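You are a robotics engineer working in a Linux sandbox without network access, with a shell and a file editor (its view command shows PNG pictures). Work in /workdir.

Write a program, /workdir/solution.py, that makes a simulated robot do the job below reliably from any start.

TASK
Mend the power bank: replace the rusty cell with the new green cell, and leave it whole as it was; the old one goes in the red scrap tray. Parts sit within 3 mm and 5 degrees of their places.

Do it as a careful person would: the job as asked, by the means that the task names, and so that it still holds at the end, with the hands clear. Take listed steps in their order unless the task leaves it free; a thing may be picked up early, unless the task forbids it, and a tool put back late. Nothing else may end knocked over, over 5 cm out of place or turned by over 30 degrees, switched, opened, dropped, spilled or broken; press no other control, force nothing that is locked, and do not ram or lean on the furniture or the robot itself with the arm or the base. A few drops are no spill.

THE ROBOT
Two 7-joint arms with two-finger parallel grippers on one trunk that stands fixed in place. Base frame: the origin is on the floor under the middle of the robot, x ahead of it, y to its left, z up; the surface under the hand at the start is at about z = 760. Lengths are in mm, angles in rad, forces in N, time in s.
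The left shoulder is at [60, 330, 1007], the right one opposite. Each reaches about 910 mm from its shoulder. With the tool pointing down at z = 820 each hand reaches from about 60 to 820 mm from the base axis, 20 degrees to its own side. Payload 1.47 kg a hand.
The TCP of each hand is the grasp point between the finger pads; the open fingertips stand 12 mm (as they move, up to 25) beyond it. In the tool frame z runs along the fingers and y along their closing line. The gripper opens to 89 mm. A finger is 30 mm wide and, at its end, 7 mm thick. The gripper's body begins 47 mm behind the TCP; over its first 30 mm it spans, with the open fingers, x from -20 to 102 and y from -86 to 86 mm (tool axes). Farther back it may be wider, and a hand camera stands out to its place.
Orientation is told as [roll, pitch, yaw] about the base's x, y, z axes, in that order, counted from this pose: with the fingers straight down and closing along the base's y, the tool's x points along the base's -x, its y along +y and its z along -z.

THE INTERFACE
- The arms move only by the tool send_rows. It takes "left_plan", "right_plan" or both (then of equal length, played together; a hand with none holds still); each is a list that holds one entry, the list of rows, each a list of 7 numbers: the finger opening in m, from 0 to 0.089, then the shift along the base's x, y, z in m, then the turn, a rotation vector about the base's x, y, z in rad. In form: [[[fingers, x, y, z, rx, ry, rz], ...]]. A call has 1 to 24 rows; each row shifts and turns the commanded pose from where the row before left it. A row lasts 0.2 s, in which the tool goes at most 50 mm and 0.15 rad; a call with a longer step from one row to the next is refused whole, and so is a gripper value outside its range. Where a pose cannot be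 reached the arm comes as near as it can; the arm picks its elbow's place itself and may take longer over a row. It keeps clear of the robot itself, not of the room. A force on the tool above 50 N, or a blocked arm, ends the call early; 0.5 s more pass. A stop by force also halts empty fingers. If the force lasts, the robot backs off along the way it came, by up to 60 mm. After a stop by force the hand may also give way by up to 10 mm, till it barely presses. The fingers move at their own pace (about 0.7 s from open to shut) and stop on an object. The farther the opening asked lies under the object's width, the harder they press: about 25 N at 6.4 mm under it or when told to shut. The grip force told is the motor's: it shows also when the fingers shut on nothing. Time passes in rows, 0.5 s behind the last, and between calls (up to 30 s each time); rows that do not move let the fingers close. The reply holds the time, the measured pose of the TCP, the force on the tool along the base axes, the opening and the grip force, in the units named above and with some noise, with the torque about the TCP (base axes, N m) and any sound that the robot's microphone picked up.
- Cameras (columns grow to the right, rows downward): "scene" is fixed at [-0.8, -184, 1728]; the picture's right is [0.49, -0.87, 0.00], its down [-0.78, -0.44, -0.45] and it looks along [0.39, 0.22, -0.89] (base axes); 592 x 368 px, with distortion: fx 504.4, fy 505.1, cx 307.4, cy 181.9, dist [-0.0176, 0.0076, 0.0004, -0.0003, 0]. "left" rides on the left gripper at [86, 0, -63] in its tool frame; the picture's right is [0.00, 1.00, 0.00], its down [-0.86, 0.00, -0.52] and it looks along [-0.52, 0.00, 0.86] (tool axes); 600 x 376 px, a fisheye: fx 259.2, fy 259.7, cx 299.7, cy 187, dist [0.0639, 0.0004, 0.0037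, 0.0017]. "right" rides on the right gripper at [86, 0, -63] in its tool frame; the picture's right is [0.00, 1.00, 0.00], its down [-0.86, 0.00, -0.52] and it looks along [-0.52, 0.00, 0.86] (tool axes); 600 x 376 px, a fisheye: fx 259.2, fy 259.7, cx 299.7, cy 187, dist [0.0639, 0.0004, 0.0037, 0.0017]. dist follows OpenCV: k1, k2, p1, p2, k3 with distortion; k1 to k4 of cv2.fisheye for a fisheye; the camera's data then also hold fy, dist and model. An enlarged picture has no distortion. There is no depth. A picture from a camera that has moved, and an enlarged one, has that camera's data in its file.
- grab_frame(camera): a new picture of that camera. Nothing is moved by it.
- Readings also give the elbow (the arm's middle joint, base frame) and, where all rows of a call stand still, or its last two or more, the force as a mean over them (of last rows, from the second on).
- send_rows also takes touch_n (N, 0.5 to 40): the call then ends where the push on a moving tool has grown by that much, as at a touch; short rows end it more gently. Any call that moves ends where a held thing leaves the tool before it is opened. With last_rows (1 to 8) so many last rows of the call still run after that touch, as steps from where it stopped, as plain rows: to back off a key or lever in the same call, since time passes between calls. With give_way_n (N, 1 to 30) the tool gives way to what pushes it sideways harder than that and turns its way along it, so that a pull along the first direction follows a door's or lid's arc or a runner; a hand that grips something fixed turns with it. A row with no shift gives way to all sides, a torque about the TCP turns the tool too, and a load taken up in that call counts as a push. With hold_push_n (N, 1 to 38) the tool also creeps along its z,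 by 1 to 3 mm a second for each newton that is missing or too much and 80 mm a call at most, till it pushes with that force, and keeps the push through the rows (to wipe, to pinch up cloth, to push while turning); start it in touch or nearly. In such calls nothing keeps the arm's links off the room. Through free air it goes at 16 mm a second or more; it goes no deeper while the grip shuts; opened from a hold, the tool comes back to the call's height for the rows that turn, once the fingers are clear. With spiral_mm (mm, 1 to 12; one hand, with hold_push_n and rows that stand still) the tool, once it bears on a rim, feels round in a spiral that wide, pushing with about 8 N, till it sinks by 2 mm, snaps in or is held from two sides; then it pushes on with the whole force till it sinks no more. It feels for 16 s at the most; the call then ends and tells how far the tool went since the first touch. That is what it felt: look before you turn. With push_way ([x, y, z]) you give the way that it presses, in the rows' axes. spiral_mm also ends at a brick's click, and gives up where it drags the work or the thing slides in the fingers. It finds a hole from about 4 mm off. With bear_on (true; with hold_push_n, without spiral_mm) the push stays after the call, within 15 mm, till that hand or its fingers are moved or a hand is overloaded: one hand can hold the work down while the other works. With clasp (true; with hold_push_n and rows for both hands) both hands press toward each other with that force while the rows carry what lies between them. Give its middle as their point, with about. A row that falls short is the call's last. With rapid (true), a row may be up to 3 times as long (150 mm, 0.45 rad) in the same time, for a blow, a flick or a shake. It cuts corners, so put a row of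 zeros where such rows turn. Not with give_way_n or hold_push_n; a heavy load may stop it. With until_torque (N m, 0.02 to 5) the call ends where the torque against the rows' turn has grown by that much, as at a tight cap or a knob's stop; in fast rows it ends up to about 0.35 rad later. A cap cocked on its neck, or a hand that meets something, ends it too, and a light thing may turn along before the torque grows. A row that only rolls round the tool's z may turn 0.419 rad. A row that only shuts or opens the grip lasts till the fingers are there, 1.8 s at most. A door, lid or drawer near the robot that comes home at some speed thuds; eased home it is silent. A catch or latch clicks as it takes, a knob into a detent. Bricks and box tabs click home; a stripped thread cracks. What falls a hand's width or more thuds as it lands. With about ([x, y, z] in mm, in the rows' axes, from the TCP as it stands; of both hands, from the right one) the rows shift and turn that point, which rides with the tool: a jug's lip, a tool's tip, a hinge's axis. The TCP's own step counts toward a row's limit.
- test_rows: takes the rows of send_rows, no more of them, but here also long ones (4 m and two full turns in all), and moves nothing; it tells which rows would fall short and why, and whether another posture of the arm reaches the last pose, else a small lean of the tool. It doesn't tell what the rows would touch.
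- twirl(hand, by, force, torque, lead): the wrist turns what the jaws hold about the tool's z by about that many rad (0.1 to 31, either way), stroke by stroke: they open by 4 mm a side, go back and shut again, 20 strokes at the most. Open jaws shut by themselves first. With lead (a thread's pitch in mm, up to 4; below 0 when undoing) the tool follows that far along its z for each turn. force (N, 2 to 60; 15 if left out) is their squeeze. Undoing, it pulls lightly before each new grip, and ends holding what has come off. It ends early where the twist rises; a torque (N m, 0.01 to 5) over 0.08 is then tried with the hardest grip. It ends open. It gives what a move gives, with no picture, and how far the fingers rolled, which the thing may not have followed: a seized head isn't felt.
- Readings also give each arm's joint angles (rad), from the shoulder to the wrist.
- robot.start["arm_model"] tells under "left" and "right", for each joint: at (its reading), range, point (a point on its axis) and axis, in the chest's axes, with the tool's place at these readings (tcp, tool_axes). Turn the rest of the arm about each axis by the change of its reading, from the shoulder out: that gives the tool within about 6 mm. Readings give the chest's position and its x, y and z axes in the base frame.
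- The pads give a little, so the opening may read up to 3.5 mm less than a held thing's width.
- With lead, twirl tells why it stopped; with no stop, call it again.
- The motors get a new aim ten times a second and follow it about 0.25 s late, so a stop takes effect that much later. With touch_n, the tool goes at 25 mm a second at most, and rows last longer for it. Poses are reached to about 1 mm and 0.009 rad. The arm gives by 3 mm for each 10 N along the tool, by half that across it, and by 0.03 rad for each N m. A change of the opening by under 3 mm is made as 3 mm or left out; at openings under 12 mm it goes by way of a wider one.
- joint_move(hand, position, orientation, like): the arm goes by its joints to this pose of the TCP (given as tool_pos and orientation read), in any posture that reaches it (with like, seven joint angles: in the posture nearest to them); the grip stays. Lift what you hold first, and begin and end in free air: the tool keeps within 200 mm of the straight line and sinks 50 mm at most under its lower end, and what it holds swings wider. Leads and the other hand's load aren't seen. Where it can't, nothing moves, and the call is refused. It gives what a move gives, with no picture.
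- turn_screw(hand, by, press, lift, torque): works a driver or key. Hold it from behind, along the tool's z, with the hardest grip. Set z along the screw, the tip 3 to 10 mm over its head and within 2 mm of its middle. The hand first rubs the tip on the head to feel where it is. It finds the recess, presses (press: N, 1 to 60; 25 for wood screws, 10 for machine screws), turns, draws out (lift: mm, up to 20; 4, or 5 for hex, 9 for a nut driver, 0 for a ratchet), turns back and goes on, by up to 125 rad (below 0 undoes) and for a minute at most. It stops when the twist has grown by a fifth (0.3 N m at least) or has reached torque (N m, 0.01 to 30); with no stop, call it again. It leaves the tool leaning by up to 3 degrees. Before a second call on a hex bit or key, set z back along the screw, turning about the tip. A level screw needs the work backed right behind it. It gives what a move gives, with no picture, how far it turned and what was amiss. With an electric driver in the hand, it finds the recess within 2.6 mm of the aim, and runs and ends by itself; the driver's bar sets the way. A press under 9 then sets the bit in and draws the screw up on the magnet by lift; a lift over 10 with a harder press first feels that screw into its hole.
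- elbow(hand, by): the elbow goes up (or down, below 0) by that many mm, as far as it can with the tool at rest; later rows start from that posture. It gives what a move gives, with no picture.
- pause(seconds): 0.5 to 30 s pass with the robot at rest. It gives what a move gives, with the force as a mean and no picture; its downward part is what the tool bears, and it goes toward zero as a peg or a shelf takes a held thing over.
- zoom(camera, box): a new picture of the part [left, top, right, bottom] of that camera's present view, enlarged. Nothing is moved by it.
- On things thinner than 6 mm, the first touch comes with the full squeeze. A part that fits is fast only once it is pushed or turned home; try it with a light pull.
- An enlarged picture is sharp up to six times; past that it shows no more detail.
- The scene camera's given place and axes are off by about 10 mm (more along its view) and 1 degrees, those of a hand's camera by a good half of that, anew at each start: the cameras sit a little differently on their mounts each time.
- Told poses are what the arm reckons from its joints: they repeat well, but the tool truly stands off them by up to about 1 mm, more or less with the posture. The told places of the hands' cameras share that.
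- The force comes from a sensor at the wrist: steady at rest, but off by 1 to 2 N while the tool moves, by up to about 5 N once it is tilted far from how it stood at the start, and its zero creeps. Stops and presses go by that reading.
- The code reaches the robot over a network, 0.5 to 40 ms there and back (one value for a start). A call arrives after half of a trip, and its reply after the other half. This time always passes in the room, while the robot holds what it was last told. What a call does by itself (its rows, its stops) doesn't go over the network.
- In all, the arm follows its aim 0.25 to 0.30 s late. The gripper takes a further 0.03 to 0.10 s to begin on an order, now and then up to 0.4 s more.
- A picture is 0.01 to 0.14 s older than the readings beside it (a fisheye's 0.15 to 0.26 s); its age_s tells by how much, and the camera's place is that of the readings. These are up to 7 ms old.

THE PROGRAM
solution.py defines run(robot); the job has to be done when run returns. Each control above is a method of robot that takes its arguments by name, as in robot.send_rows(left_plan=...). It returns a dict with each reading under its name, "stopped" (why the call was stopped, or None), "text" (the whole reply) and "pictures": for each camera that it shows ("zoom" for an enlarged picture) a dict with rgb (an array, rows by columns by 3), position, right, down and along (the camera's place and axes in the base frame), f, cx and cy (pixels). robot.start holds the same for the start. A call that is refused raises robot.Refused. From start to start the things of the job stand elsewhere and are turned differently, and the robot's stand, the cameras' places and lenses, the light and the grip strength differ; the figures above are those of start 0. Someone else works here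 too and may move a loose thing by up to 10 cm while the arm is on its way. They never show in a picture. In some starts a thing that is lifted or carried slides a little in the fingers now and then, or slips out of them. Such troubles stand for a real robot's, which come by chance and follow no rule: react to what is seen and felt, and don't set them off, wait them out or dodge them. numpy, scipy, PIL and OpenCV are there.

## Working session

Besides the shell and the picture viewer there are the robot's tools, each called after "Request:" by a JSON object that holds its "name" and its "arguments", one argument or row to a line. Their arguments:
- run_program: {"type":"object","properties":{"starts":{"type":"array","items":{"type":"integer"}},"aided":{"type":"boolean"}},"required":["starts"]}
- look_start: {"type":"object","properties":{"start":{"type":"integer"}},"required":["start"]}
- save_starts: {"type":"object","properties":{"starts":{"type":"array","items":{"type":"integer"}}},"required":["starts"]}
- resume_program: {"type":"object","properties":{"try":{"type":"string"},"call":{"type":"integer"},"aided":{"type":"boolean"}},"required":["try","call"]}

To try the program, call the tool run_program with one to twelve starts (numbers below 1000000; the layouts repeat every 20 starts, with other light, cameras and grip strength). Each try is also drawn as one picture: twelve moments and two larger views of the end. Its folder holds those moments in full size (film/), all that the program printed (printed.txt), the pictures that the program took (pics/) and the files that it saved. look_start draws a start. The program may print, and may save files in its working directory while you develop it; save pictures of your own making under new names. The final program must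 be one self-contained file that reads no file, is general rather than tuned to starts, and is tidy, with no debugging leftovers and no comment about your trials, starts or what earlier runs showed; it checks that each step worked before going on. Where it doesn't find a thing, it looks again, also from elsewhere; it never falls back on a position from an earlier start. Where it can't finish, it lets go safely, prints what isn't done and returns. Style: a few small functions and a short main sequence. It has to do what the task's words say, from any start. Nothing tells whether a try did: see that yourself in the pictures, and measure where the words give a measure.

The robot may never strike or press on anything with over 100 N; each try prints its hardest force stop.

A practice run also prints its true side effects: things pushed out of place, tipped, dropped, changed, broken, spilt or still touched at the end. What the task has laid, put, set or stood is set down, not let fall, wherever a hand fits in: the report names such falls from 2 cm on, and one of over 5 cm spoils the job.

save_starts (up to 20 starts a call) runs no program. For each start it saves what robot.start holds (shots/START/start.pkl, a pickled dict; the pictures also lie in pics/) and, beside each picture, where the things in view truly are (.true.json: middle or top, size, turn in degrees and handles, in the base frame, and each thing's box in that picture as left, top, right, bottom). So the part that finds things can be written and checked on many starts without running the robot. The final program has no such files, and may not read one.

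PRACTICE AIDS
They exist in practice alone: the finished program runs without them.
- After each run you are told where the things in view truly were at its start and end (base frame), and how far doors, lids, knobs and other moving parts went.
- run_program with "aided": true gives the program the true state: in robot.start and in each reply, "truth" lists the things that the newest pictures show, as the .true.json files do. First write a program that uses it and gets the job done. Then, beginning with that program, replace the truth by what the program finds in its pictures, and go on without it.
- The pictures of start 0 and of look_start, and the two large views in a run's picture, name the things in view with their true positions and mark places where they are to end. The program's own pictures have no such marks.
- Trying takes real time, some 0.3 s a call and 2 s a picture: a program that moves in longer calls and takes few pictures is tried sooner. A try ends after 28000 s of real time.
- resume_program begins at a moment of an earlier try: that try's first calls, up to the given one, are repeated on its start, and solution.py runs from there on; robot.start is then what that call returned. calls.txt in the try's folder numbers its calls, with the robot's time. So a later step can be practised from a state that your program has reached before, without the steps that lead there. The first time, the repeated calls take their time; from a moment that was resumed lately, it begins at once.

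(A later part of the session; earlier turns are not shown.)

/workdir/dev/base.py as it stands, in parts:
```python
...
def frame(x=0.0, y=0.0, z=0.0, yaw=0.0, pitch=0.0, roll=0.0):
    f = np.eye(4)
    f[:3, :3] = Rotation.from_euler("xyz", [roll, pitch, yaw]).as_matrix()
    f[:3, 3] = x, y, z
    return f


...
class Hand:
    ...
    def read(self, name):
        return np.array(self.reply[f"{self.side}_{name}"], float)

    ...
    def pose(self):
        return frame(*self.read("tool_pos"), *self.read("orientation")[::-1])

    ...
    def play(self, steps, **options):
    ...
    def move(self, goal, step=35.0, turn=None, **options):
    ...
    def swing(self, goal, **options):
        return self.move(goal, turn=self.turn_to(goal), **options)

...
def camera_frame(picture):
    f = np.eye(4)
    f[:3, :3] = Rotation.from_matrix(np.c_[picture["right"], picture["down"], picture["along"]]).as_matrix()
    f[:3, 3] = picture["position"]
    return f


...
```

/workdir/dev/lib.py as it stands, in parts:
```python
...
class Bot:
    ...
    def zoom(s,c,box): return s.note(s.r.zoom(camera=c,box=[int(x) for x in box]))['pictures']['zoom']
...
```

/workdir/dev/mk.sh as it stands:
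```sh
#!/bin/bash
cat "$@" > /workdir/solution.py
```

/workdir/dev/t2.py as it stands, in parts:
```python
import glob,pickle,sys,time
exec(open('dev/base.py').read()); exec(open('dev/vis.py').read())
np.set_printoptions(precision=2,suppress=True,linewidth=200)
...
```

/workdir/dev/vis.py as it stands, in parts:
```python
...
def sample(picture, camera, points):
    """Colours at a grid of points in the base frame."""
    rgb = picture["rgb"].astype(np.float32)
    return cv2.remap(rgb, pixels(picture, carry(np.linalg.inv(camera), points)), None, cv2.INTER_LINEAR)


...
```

View /workdir/pics/m.png

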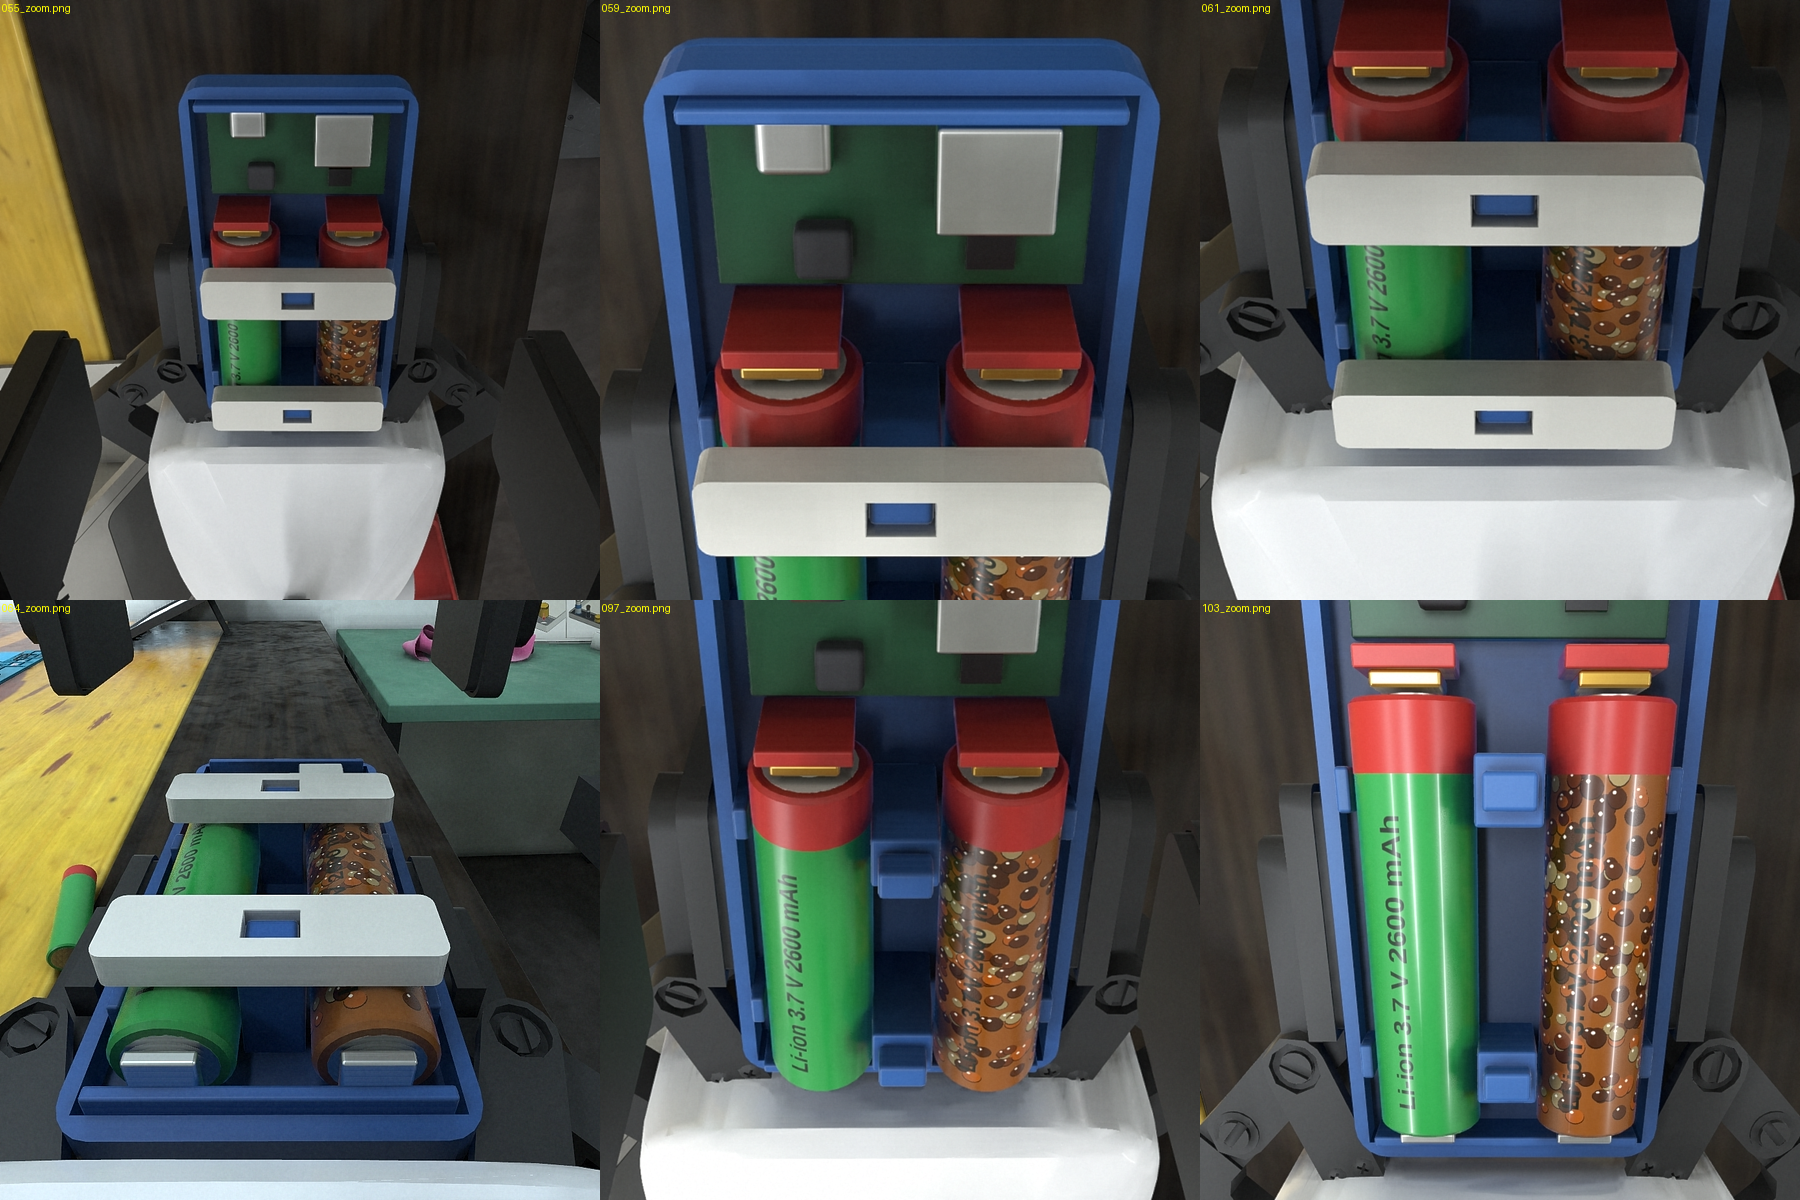

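```bash
cd /workdir && cat dev/e5.py; head -c 2500 runs/008_start2/printed.txt; cat tab.py; python3 - <<'E'
import json,glob,numpy as np
for s in range(20):
    T={}
    for f in glob.glob(f'shots/{s}/pics/*.true.json')+glob.glob(f'shots/{s}/*.true.json'):
        d=json.load(open(f)); d=d if isinstance(d,list) else d.get('things',d)
        for t in d:
            if 'centre' in t: T[t['name']]=t
    if 'leaflet' not in T: print(s,'no leaflet',list(T)); continue
    L=T['leaflet']['centre']; xF=L[0]-96; yL=L[1]-210
    def r(n):
        if n not in T: return '   -   '
        c=T[n]['centre']; return f"{c[0]-xF:5.0f} {c[1]-yL:5.0f} {T[n]['yaw']:5.0f}"
    t=T.get('red scrap tray',{'centre':[0,0]})['centre']
    print(f"{s:2d} F {xF:4.0f} {yL:5.0f} | bank {r('power bank lid')} | cell {r('green cell')} | tray {r('red scrap tray')} d={np.hypot(t[0]-60,t[1]+330):.0f} | rest {r('cell rest')}")
E
```

```text
def run(robot):
    b=Bot(robot); A,B='right','left'
    c=b.T['power bank case']; C=np.array(c['centre']); C[2]=760; yaw=np.radians(c['yaw'])%np.pi
    u=np.array([np.cos(yaw),np.sin(yaw),0]); Z=np.array([0,0,1.])
    goto(b,A,C+5*u+190*Z,yaw,g=75); b.show(A)
    b.move(A,C+5*u+Z*(13+21.4)); b.fingers(A,0); b.show(A)
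    H=110
    b.rel(A,H*Z,step=15); b.show(A)
    goto(b,B,[400,60,1060],yaw+np.pi,g=75); b.show(B)
    Rb=lean(yaw+np.pi,np.pi/2)
    Rb=Rb@Rz(np.pi)
    Rb=lean(yaw,-np.pi/2)
    pB=C+14*u+Z*(H+8.5-15)
    r=b.note(robot.joint_move(hand=B,position=list(pB+110*u),orientation=list(Rot.from_matrix(Rb@R0).as_euler('xyz')))); b.show(B); print(r['left_joint angles'],r['left_elbow'])
    b.move(B,pB+90*u,Rb); b.show(B); b.grab(B)
    b.move(B,pB,Rb,step=10,touch_n=4); b.show(B)
    b.fingers(B,0,2); b.show(B); b.show(A)
    b.grab('scene'); b.grab(A); b.grab(B); zoom_at(b,'scene',C+(20+H)*Z,30)
    for i in range(16):
        b.send(A,[[0,0,0,0.002,0,0,0]]+[[0]*7]*3); b.show(A,'pull'); b.show(B,'    ')
    b.grab('scene'); b.grab(A); b.grab(B); zoom_at(b,'scene',C+(20+H)*Z,30)
    print(b.T)
 right t 9.0 [462.0, -152.1, 950.1] [-0.001, 0.005, 1.518] F [0.0, -0.3, 0.0] M [0.03, 0.0, 0.01] op 74.9 0.1 j7 2.068 []
 right t 12.0 [462.2, -152.1, 793.9] [0.0, 0.005, 1.518] F [-0.3, 0.4, -0.1] M [-0.05, -0.02, 0.0] op 57.9 27.8 j7 1.951 []
 right t 14.1 [462.1, -152.5, 904.6] [0.0, 0.005, 1.516] F [0.0, 0.0, -2.0] M [0.0, 0.0, -0.02] op 57.9 28.5 j7 2.054 []
 left t 22.8 [399.4, 60.4, 1060.1] [-0.005, 0.005, -1.628] F [-0.1, -0.2, 0.0] M [0.03, -0.01, 0.0] op 74.9 0.0 j7 2.133 []
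<frozen runpy>:88: UserWarning: Gimbal lock detected. Setting third angle to zero since it is not possible to uniquely determine all angles.
 left t 28.9 [468.4, -33.3, 863.6] [1.808, 1.571, -2.958] F [1.1, 0.8, 0.2] M [0.03, 0.01, -0.16] op 74.9 0.0 j7 -2.665 []
[0.876, 0.707, -0.632, 2.18, 2.014, 1.806, -2.665] [226.0, 179.0, 1202.1]
 left t 29.6 [467.6, -53.0, 863.5] [1.81, 1.569, -2.955] F [1.3, 0.8, 0.4] M [0.04, 0.0, -0.19] op 74.9 0.1 j7 -2.653 []
 left t 33.8 [462.0, -143.0, 862.7] [1.721, 1.569, -3.046] F [1.1, 0.7, 0.0] M [-0.01, 0.01, -0.16] op 74.9 0.1 j7 -2.601 []
 left t 35.5 [463.1, -142.6, 863.9] [-1.047, 1.565, 0.473] F [3.6, 1.1, 0.8] M [0.06, -0.06, -0.17] op 58.4 27.9 j7 -2.608 []
 right t 35.5 [461.7, -152.3, 904.2] [0.0, 0.005, 1.518] F [-2.7, -0.2, -2.3] M [-0.09, 0.15, 0.02] op 57.9 28.2 j7 2.053 []
pull right t 36.9 [462.0, -152.4, 905.3] [0.0, 0.007, 1.518] F [-2.3, -0.6, -4.7] M [-0.15, 0.16, 0.02] op 57.9 27.8 j7 2.054 []
     left t 36.9 [463.2, -142.4, 864.9] [-1.351, 1.565, 0.169] F [3.6, 1.5, 2.9] M [0.03, -0.04, -0.18] op 58.4 27.6 j7 -2.606 []
pull right t 38.3 [461.3, -153.0, 907.1] [-0.002, 0.009, 1.518] F [-1.8, -2.0, -6.5] M [0.01, 0.07, 0.0] op 57.9 27.8 j7 2.059 []
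     left t 38.3 [462.7, -143.3, 866.6] [-1.738, 1.564, -0.218] F [2.6, 2.5, 4.6] M [-0.16, 0.02, -0.13] op 58.4 27.3 j7 -2.608 []
pull right t 39.6 [462.5, -152.5, 911.5] [-0.005, 0.001, 1.518] F [-0.6, 0.2, -0.3] M [0.0, -0.04, -0.02] op 57.9 27.7 j7 2.058 ['heard: pop']
     left t 39.6 [462.0, -143.5, 863.3] [-0.824, 1.571, 0.693] F [1.3, 0.3, -1.3] M [0.03, 0.01, -0.13] op 58.4 27.2 j7 -2.606 ['heard: pop']
pull right t 41.0 [462.1, -151.6, 912.9] [-0.005, 0.003, 1.518] F [0.1, 0.1, -0.5] M [-0.01, 0.01, 0.0] op 57.9 27.9 j7 2.059 []
     left t 41.0 [462.3, -143.1, 863.3] [-0.901, 1.568, 0.618] F [1.1, 0.6, -1.1] M [0.03, 0.0, -0.17] op 58.4 27.5 j7 -2.606 []
pull right t 42.3 [462.3, -151.8, 914.7] [-0.005, 0.003, 1.518] F [0.1, 0.2, -0.5] M [-0.04, 0.02, 0.0] op 57.9import json,pickle
for s in range(20):
    T={}
    for c in ['scene','left','right']:
        for t in json.load(open(f'shots/{s}/pics/000_{c}.true.json'))['things']:
            if 'centre' in t: T.setdefault(t['name'],t)
    d=pickle.load(open(f'shots/{s}/start.pkl','rb'))
    print(s,d['left_tool_pos'],d['right_tool_pos'],d['pictures']['scene']['position'])
    for n,t in sorted(T.items()): print('    ',n,t['centre'],t.get('size'),t.get('yaw'))
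 0 F  390   -49 | bank     5  -175   -19 | cell   121  -118     2 | tray   -79   180   -95 d=525 | rest   -56    32   -68
 1 F  441    55 | bank     7  -203  -114 | cell   -25   -93  -133 | tray   -74   187   -95 d=649 | rest   -78     2   -83
 2 F  508   -20 | bank   -46  -137   -93 | cell    64  -243   -76 | tray   -94   192   -78 d=614 | rest   -51    12   -98
 3 F  388  -120 | bank   -13  -163   -42 | cell  -116    21  -128 | tray   -61   200   -90 d=489 | rest   -53    51  -103
 4 F  548    23 | bank   -35  -116  -108 | cell   146  -125  -147 | tray   -71   246   -93 d=730 | rest  -100    95  -105
 5 F  456   -72 | bank    97  -191   -42 | cell   -38  -185  -131 | tray  -100   211   -86 d=555 | rest   -81    16   -55
 6 F  444   -32 | bank    49  -172   -68 | cell   -55   -62    59 | tray   -81   287   -82 d=659 | rest   -75    50  -121
 7 F  488   -59 | bank   -65   -83  -143 | cell    78  -170  -112 | tray   -76   225  -101 d=608 | rest   -68    50  -102
 8 F  549  -101 | bank   -16  -126   -81 | cell   -92   -15   -29 | tray   -95   230   -90 d=605 | rest  -110    78   -81
 9 F  399   -99 | bank   -72  -143   -88 | cell   119  -229    44 | tray   -75   188   -87 d=495 | rest   -60    25  -114
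10 F  498    41 | bank    59  -247   -77 | cell    -2   -78   -85 | tray   -87   221   -99 d=688 | rest   -92    44   -91
11 F  458   -20 | bank   103  -116  -135 | cell  -122   -48    -6 | tray   -88   201   -92 d=598 | rest   -66    37  -105
12 F  495   -66 | bank    11  -195    -1 | cell     7   -98   -61 | tray   -82   205   -99 d=587 | rest   -59    11  -112
13 F  447   -13 | bank    23  -196  -170 | cell   -63   -42  -167 | tray   -75   230   -83 d=630 | rest   -60    71  -112
14 F  458    80 | bank   -35   -94   -33 | cell  -135   114   -42 | tray   -83   233  -100 d=716 | rest   -44    32   -87
15 F  408   -70 | bank   -62   -87   -65 | cell    91   -68    25 | tray   -82   215   -83 d=544 | rest   -47    64  -103
16 F  456  -107 | bank    75  -101   -78 | cell   -78   -59    98 | tray   -85   193  -109 d=519 | rest   -47    54   -93
17 F  408  -120 | bank   138  -192  -150 | cell   -36  -122   -15 | tray   -83   199   -77 d=487 | rest   -65    57  -106
18 F  558    30 | bank    41  -122   -89 | cell   -61    92   143 | tray   -71   245  -101 d=741 | rest   -77    10  -112
19 F  542    80 | bank    39  -179   -75 | cell   -90    60   -14 | tray   -79   146   -82 d=687 | rest   -77   -32  -106
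```

```bash
cd /workdir && python3 dev/t2.py >/dev/null; python3 -c "
import cv2; print(cv2.imread('pics/m.png').shape)"
```

```text
(864, 1792, 3)
```

View /workdir/pics/m.png

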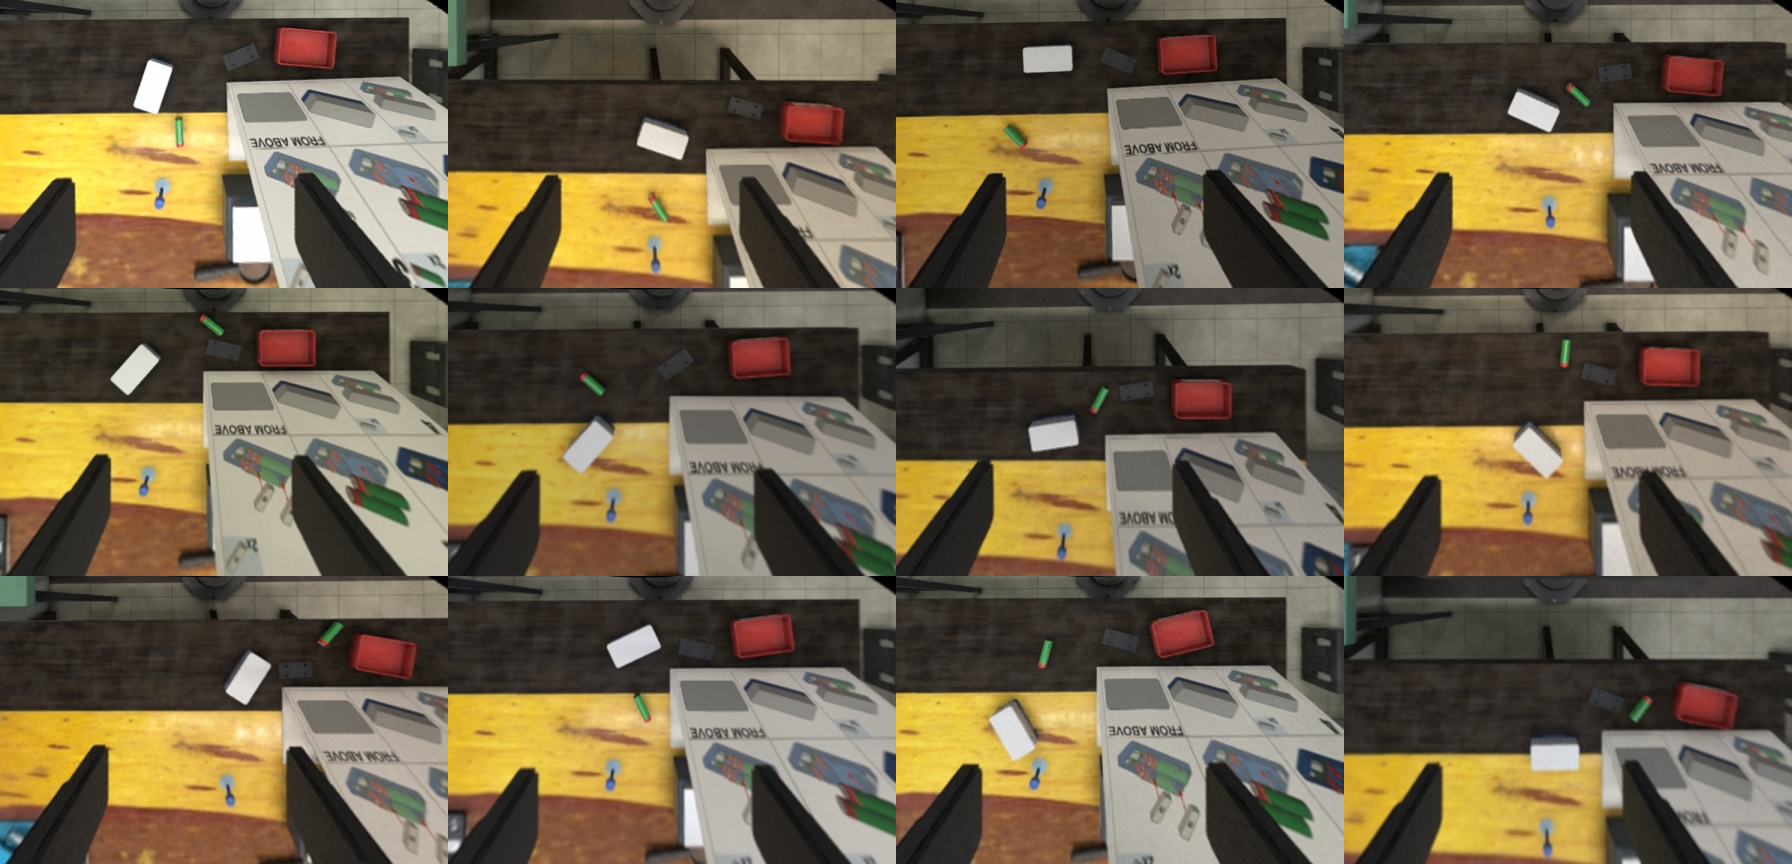

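```bash
cd /workdir && python3 - <<'E'
import pickle,numpy as np
d=pickle.load(open('shots/0/start.pkl','rb'))
m=d['arm_model']
for s in ('left','right'):
    print(s, {k:(v if k!='joints' else '') for k,v in m[s].items()} if isinstance(m[s],dict) else '')
    for j in (m[s]['joints'] if isinstance(m[s],dict) and 'joints' in m[s] else []): print('  ',j)
E
cat > dev/e9.py <<'E'
import pickle
def run(robot):
    A,B=Hand(robot,'right'),Hand(robot,'left'); D=[]
    p=B.pose; B.move(frame(320,p[1,3]+60,1100)); B.swing(frame(330,60,1100,yaw=np.pi/2))
    A.swing(frame(380,-450,900,yaw=np.pi/2))
    print(B.move(frame(330,-60,930,yaw=np.pi/2,pitch=1.57+0.5)), B.pose[:3,3], B.read('joint angles'))
    for yaw,op in ((np.pi/2,36),(np.pi,36),(np.pi,75)):
        A.opening=op; A.swing(frame(380,-450,900,yaw=yaw)); A.play(np.zeros((2,6)))
        D.append((A.pose,robot.zoom(camera='left',box=[150,0,450,300])['pictures']['zoom']))
    pickle.dump(D,open('data.pkl','wb'))
E
dev/mk.sh dev/base.py dev/e9.py
```

```text
left {'at': [0.53215, 0.19391, 0.20228, 1.69367, -0.04049, 1.25803, -2.39826], 'range': [[-3.05433, 3.05433], [-2.02458, 2.05949], [-3.05433, 3.05433], [-0.05236, 3.15905], [-3.05433, 3.05433], [-1.65806, 3.10669], [-3.05433, 3.05433]], 'point': [[60.0, 330.0, 0.0], [60.0, 330.0, 0.0], [108.6, 301.4, 287.5], [146.8, 266.7, 277.6], [406.4, 32.3, 245.9], [406.4, 32.3, 245.9], [462.3, -19.1, 149.0]], 'axis': [[0.0, 0.0, -1.0], [0.5075, 0.8617, 0.0], [-0.166, 0.0978, -0.9813], [0.6669, 0.7441, -0.0387], [-0.7006, 0.6439, 0.3076], [0.6767, 0.7363, -0.0002], [0.0, 0.0002, 1.0]], 'slides': [False, False, False, False, False, False, False], 'tcp': [462.4, -19.2, -0.8], 'tool_axes': [[-1.0, -0.0001, 0.0], [-0.0001, 1.0, -0.0002], [0.0, -0.0002, -1.0]]}
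right {'at': [-1.29887, -0.3721, 0.85329, 2.17485, 0.29479, 1.23133, 2.56005], 'range': [[-3.05433, 3.05433], [-2.02458, 2.05949], [-3.05433, 3.05433], [-0.05236, 3.15905], [-3.05433, 3.05433], [-1.65806, 3.10669], [-3.05433, 3.05433]], 'point': [[60.0, -330.0, 0.0], [60.0, -330.0, 0.0], [31.4, -227.4, 273.0], [78.1, -247.8, 285.5], [381.1, -419.9, 241.6], [381.1, -419.9, 241.6], [444.6, -461.6, 144.6]], 'axis': [[0.0, 0.0, 1.0], [0.9633, 0.2686, 0.0], [-0.0976, 0.3501, 0.9316], [0.4448, 0.8527, -0.2739], [0.7882, -0.5179, -0.3324], [0.5492, 0.8357, 0.0002], [0.0006, -0.0002, -1.0]], 'slides': [False, False, False, False, False, False, False], 'tcp': [444.7, -461.6, -5.2], 'tool_axes': [[-1.0, -0.0002, -0.0006], [-0.0002, 1.0, -0.0002], [0.0006, -0.0002, -1.0]]}
```

Request:
{"name": "run_program", "arguments": {
  "starts": [0]
}}

```text
start 0: the program ran to its end; ended at 19 s after 13 calls; force stops 0; side effects: none; picture: runs/013_start0/film.png
truly, at the start (base frame, mm): power bank case middle [395.0, -224.0, 773.0], turned -19.0 degrees; green cell middle [511.0, -167.0, 769.0], turned 2.0 degrees; power bank lid middle [395.0, -224.0, 780.0], turned -19.0 degrees; red scrap tray top [311.0, 131.0, 764.0], turned -95.0 degrees; leaflet middle [486.0, 161.0, 893.0], turned -89.0 degrees; cell rest middle [334.0, -17.0, 766.0], turned -68.0 degrees; warming plate middle [685.0, 50.0, 794.0], turned 90.0 degrees; red scrap tray middle [311.0, 131.0, 772.0], turned -95.0 degrees; suction cup middle [650.0, -210.0, 781.0], turned 90.0 degrees; warming plate cord middle [672.0, 255.0, 767.0]; magnifying glass middle [845.0, -40.0, 769.0], turned 98.0 degrees
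truly, at the end (base frame, mm): power bank case middle [395.0, -224.0, 773.0], turned -19.0 degrees; green cell middle [511.0, -167.0, 769.0], turned 2.0 degrees; power bank lid middle [395.0, -224.0, 780.0], turned -19.0 degrees; red scrap tray top [318.0, 132.0, 764.0], turned -99.0 degrees; cell rest middle [334.0, -17.0, 766.0], turned -68.0 degrees; red scrap tray middle [318.0, 132.0, 772.0], turned -99.0 degrees; leaflet middle [486.0, 161.0, 893.0], turned -89.0 degrees; suction cup middle [650.0, -210.0, 781.0], turned 90.0 degrees; warming plate middle [685.0, 50.0, 794.0], turned 90.0 degrees
None [332.  -59.7 928.9] [ 0.654  0.621 -0.166  2.501  2.135  2.142 -3.058]
```

```bash
cd /workdir && cat > dev/t3.py <<'E'
import pickle
exec(open('dev/base.py').read()); exec(open('dev/vis.py').read())
ims=[]
for H,p in pickle.load(open('runs/013_start0/data.pkl','rb')):
    z,x=np.mgrid[330:-40:-.7,170:-170:-.7]
    im=sample(p,camera_frame(p),np.dstack([H[0,3]+x,np.full_like(x,H[1,3]),H[2,3]+z])).astype(np.uint8).copy()
    for v in range(-150,151,50): c=int((170-v)/.7); cv2.line(im,(c,0),(c,600),(255,0,0),1); cv2.putText(im,str(v),(c,12),0,.4,(255,255,0))
    for v in range(0,301,50): r=int((330-v)/.7); cv2.line(im,(0,r),(600,r),(255,0,0),1); cv2.putText(im,str(v),(0,r),0,.4,(255,255,0))
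    ims.append(im)
cv2.imwrite('pics/m.png',np.hstack(ims)[...,::-1])
E
python3 dev/t3.py
```

```text
(no output)
```

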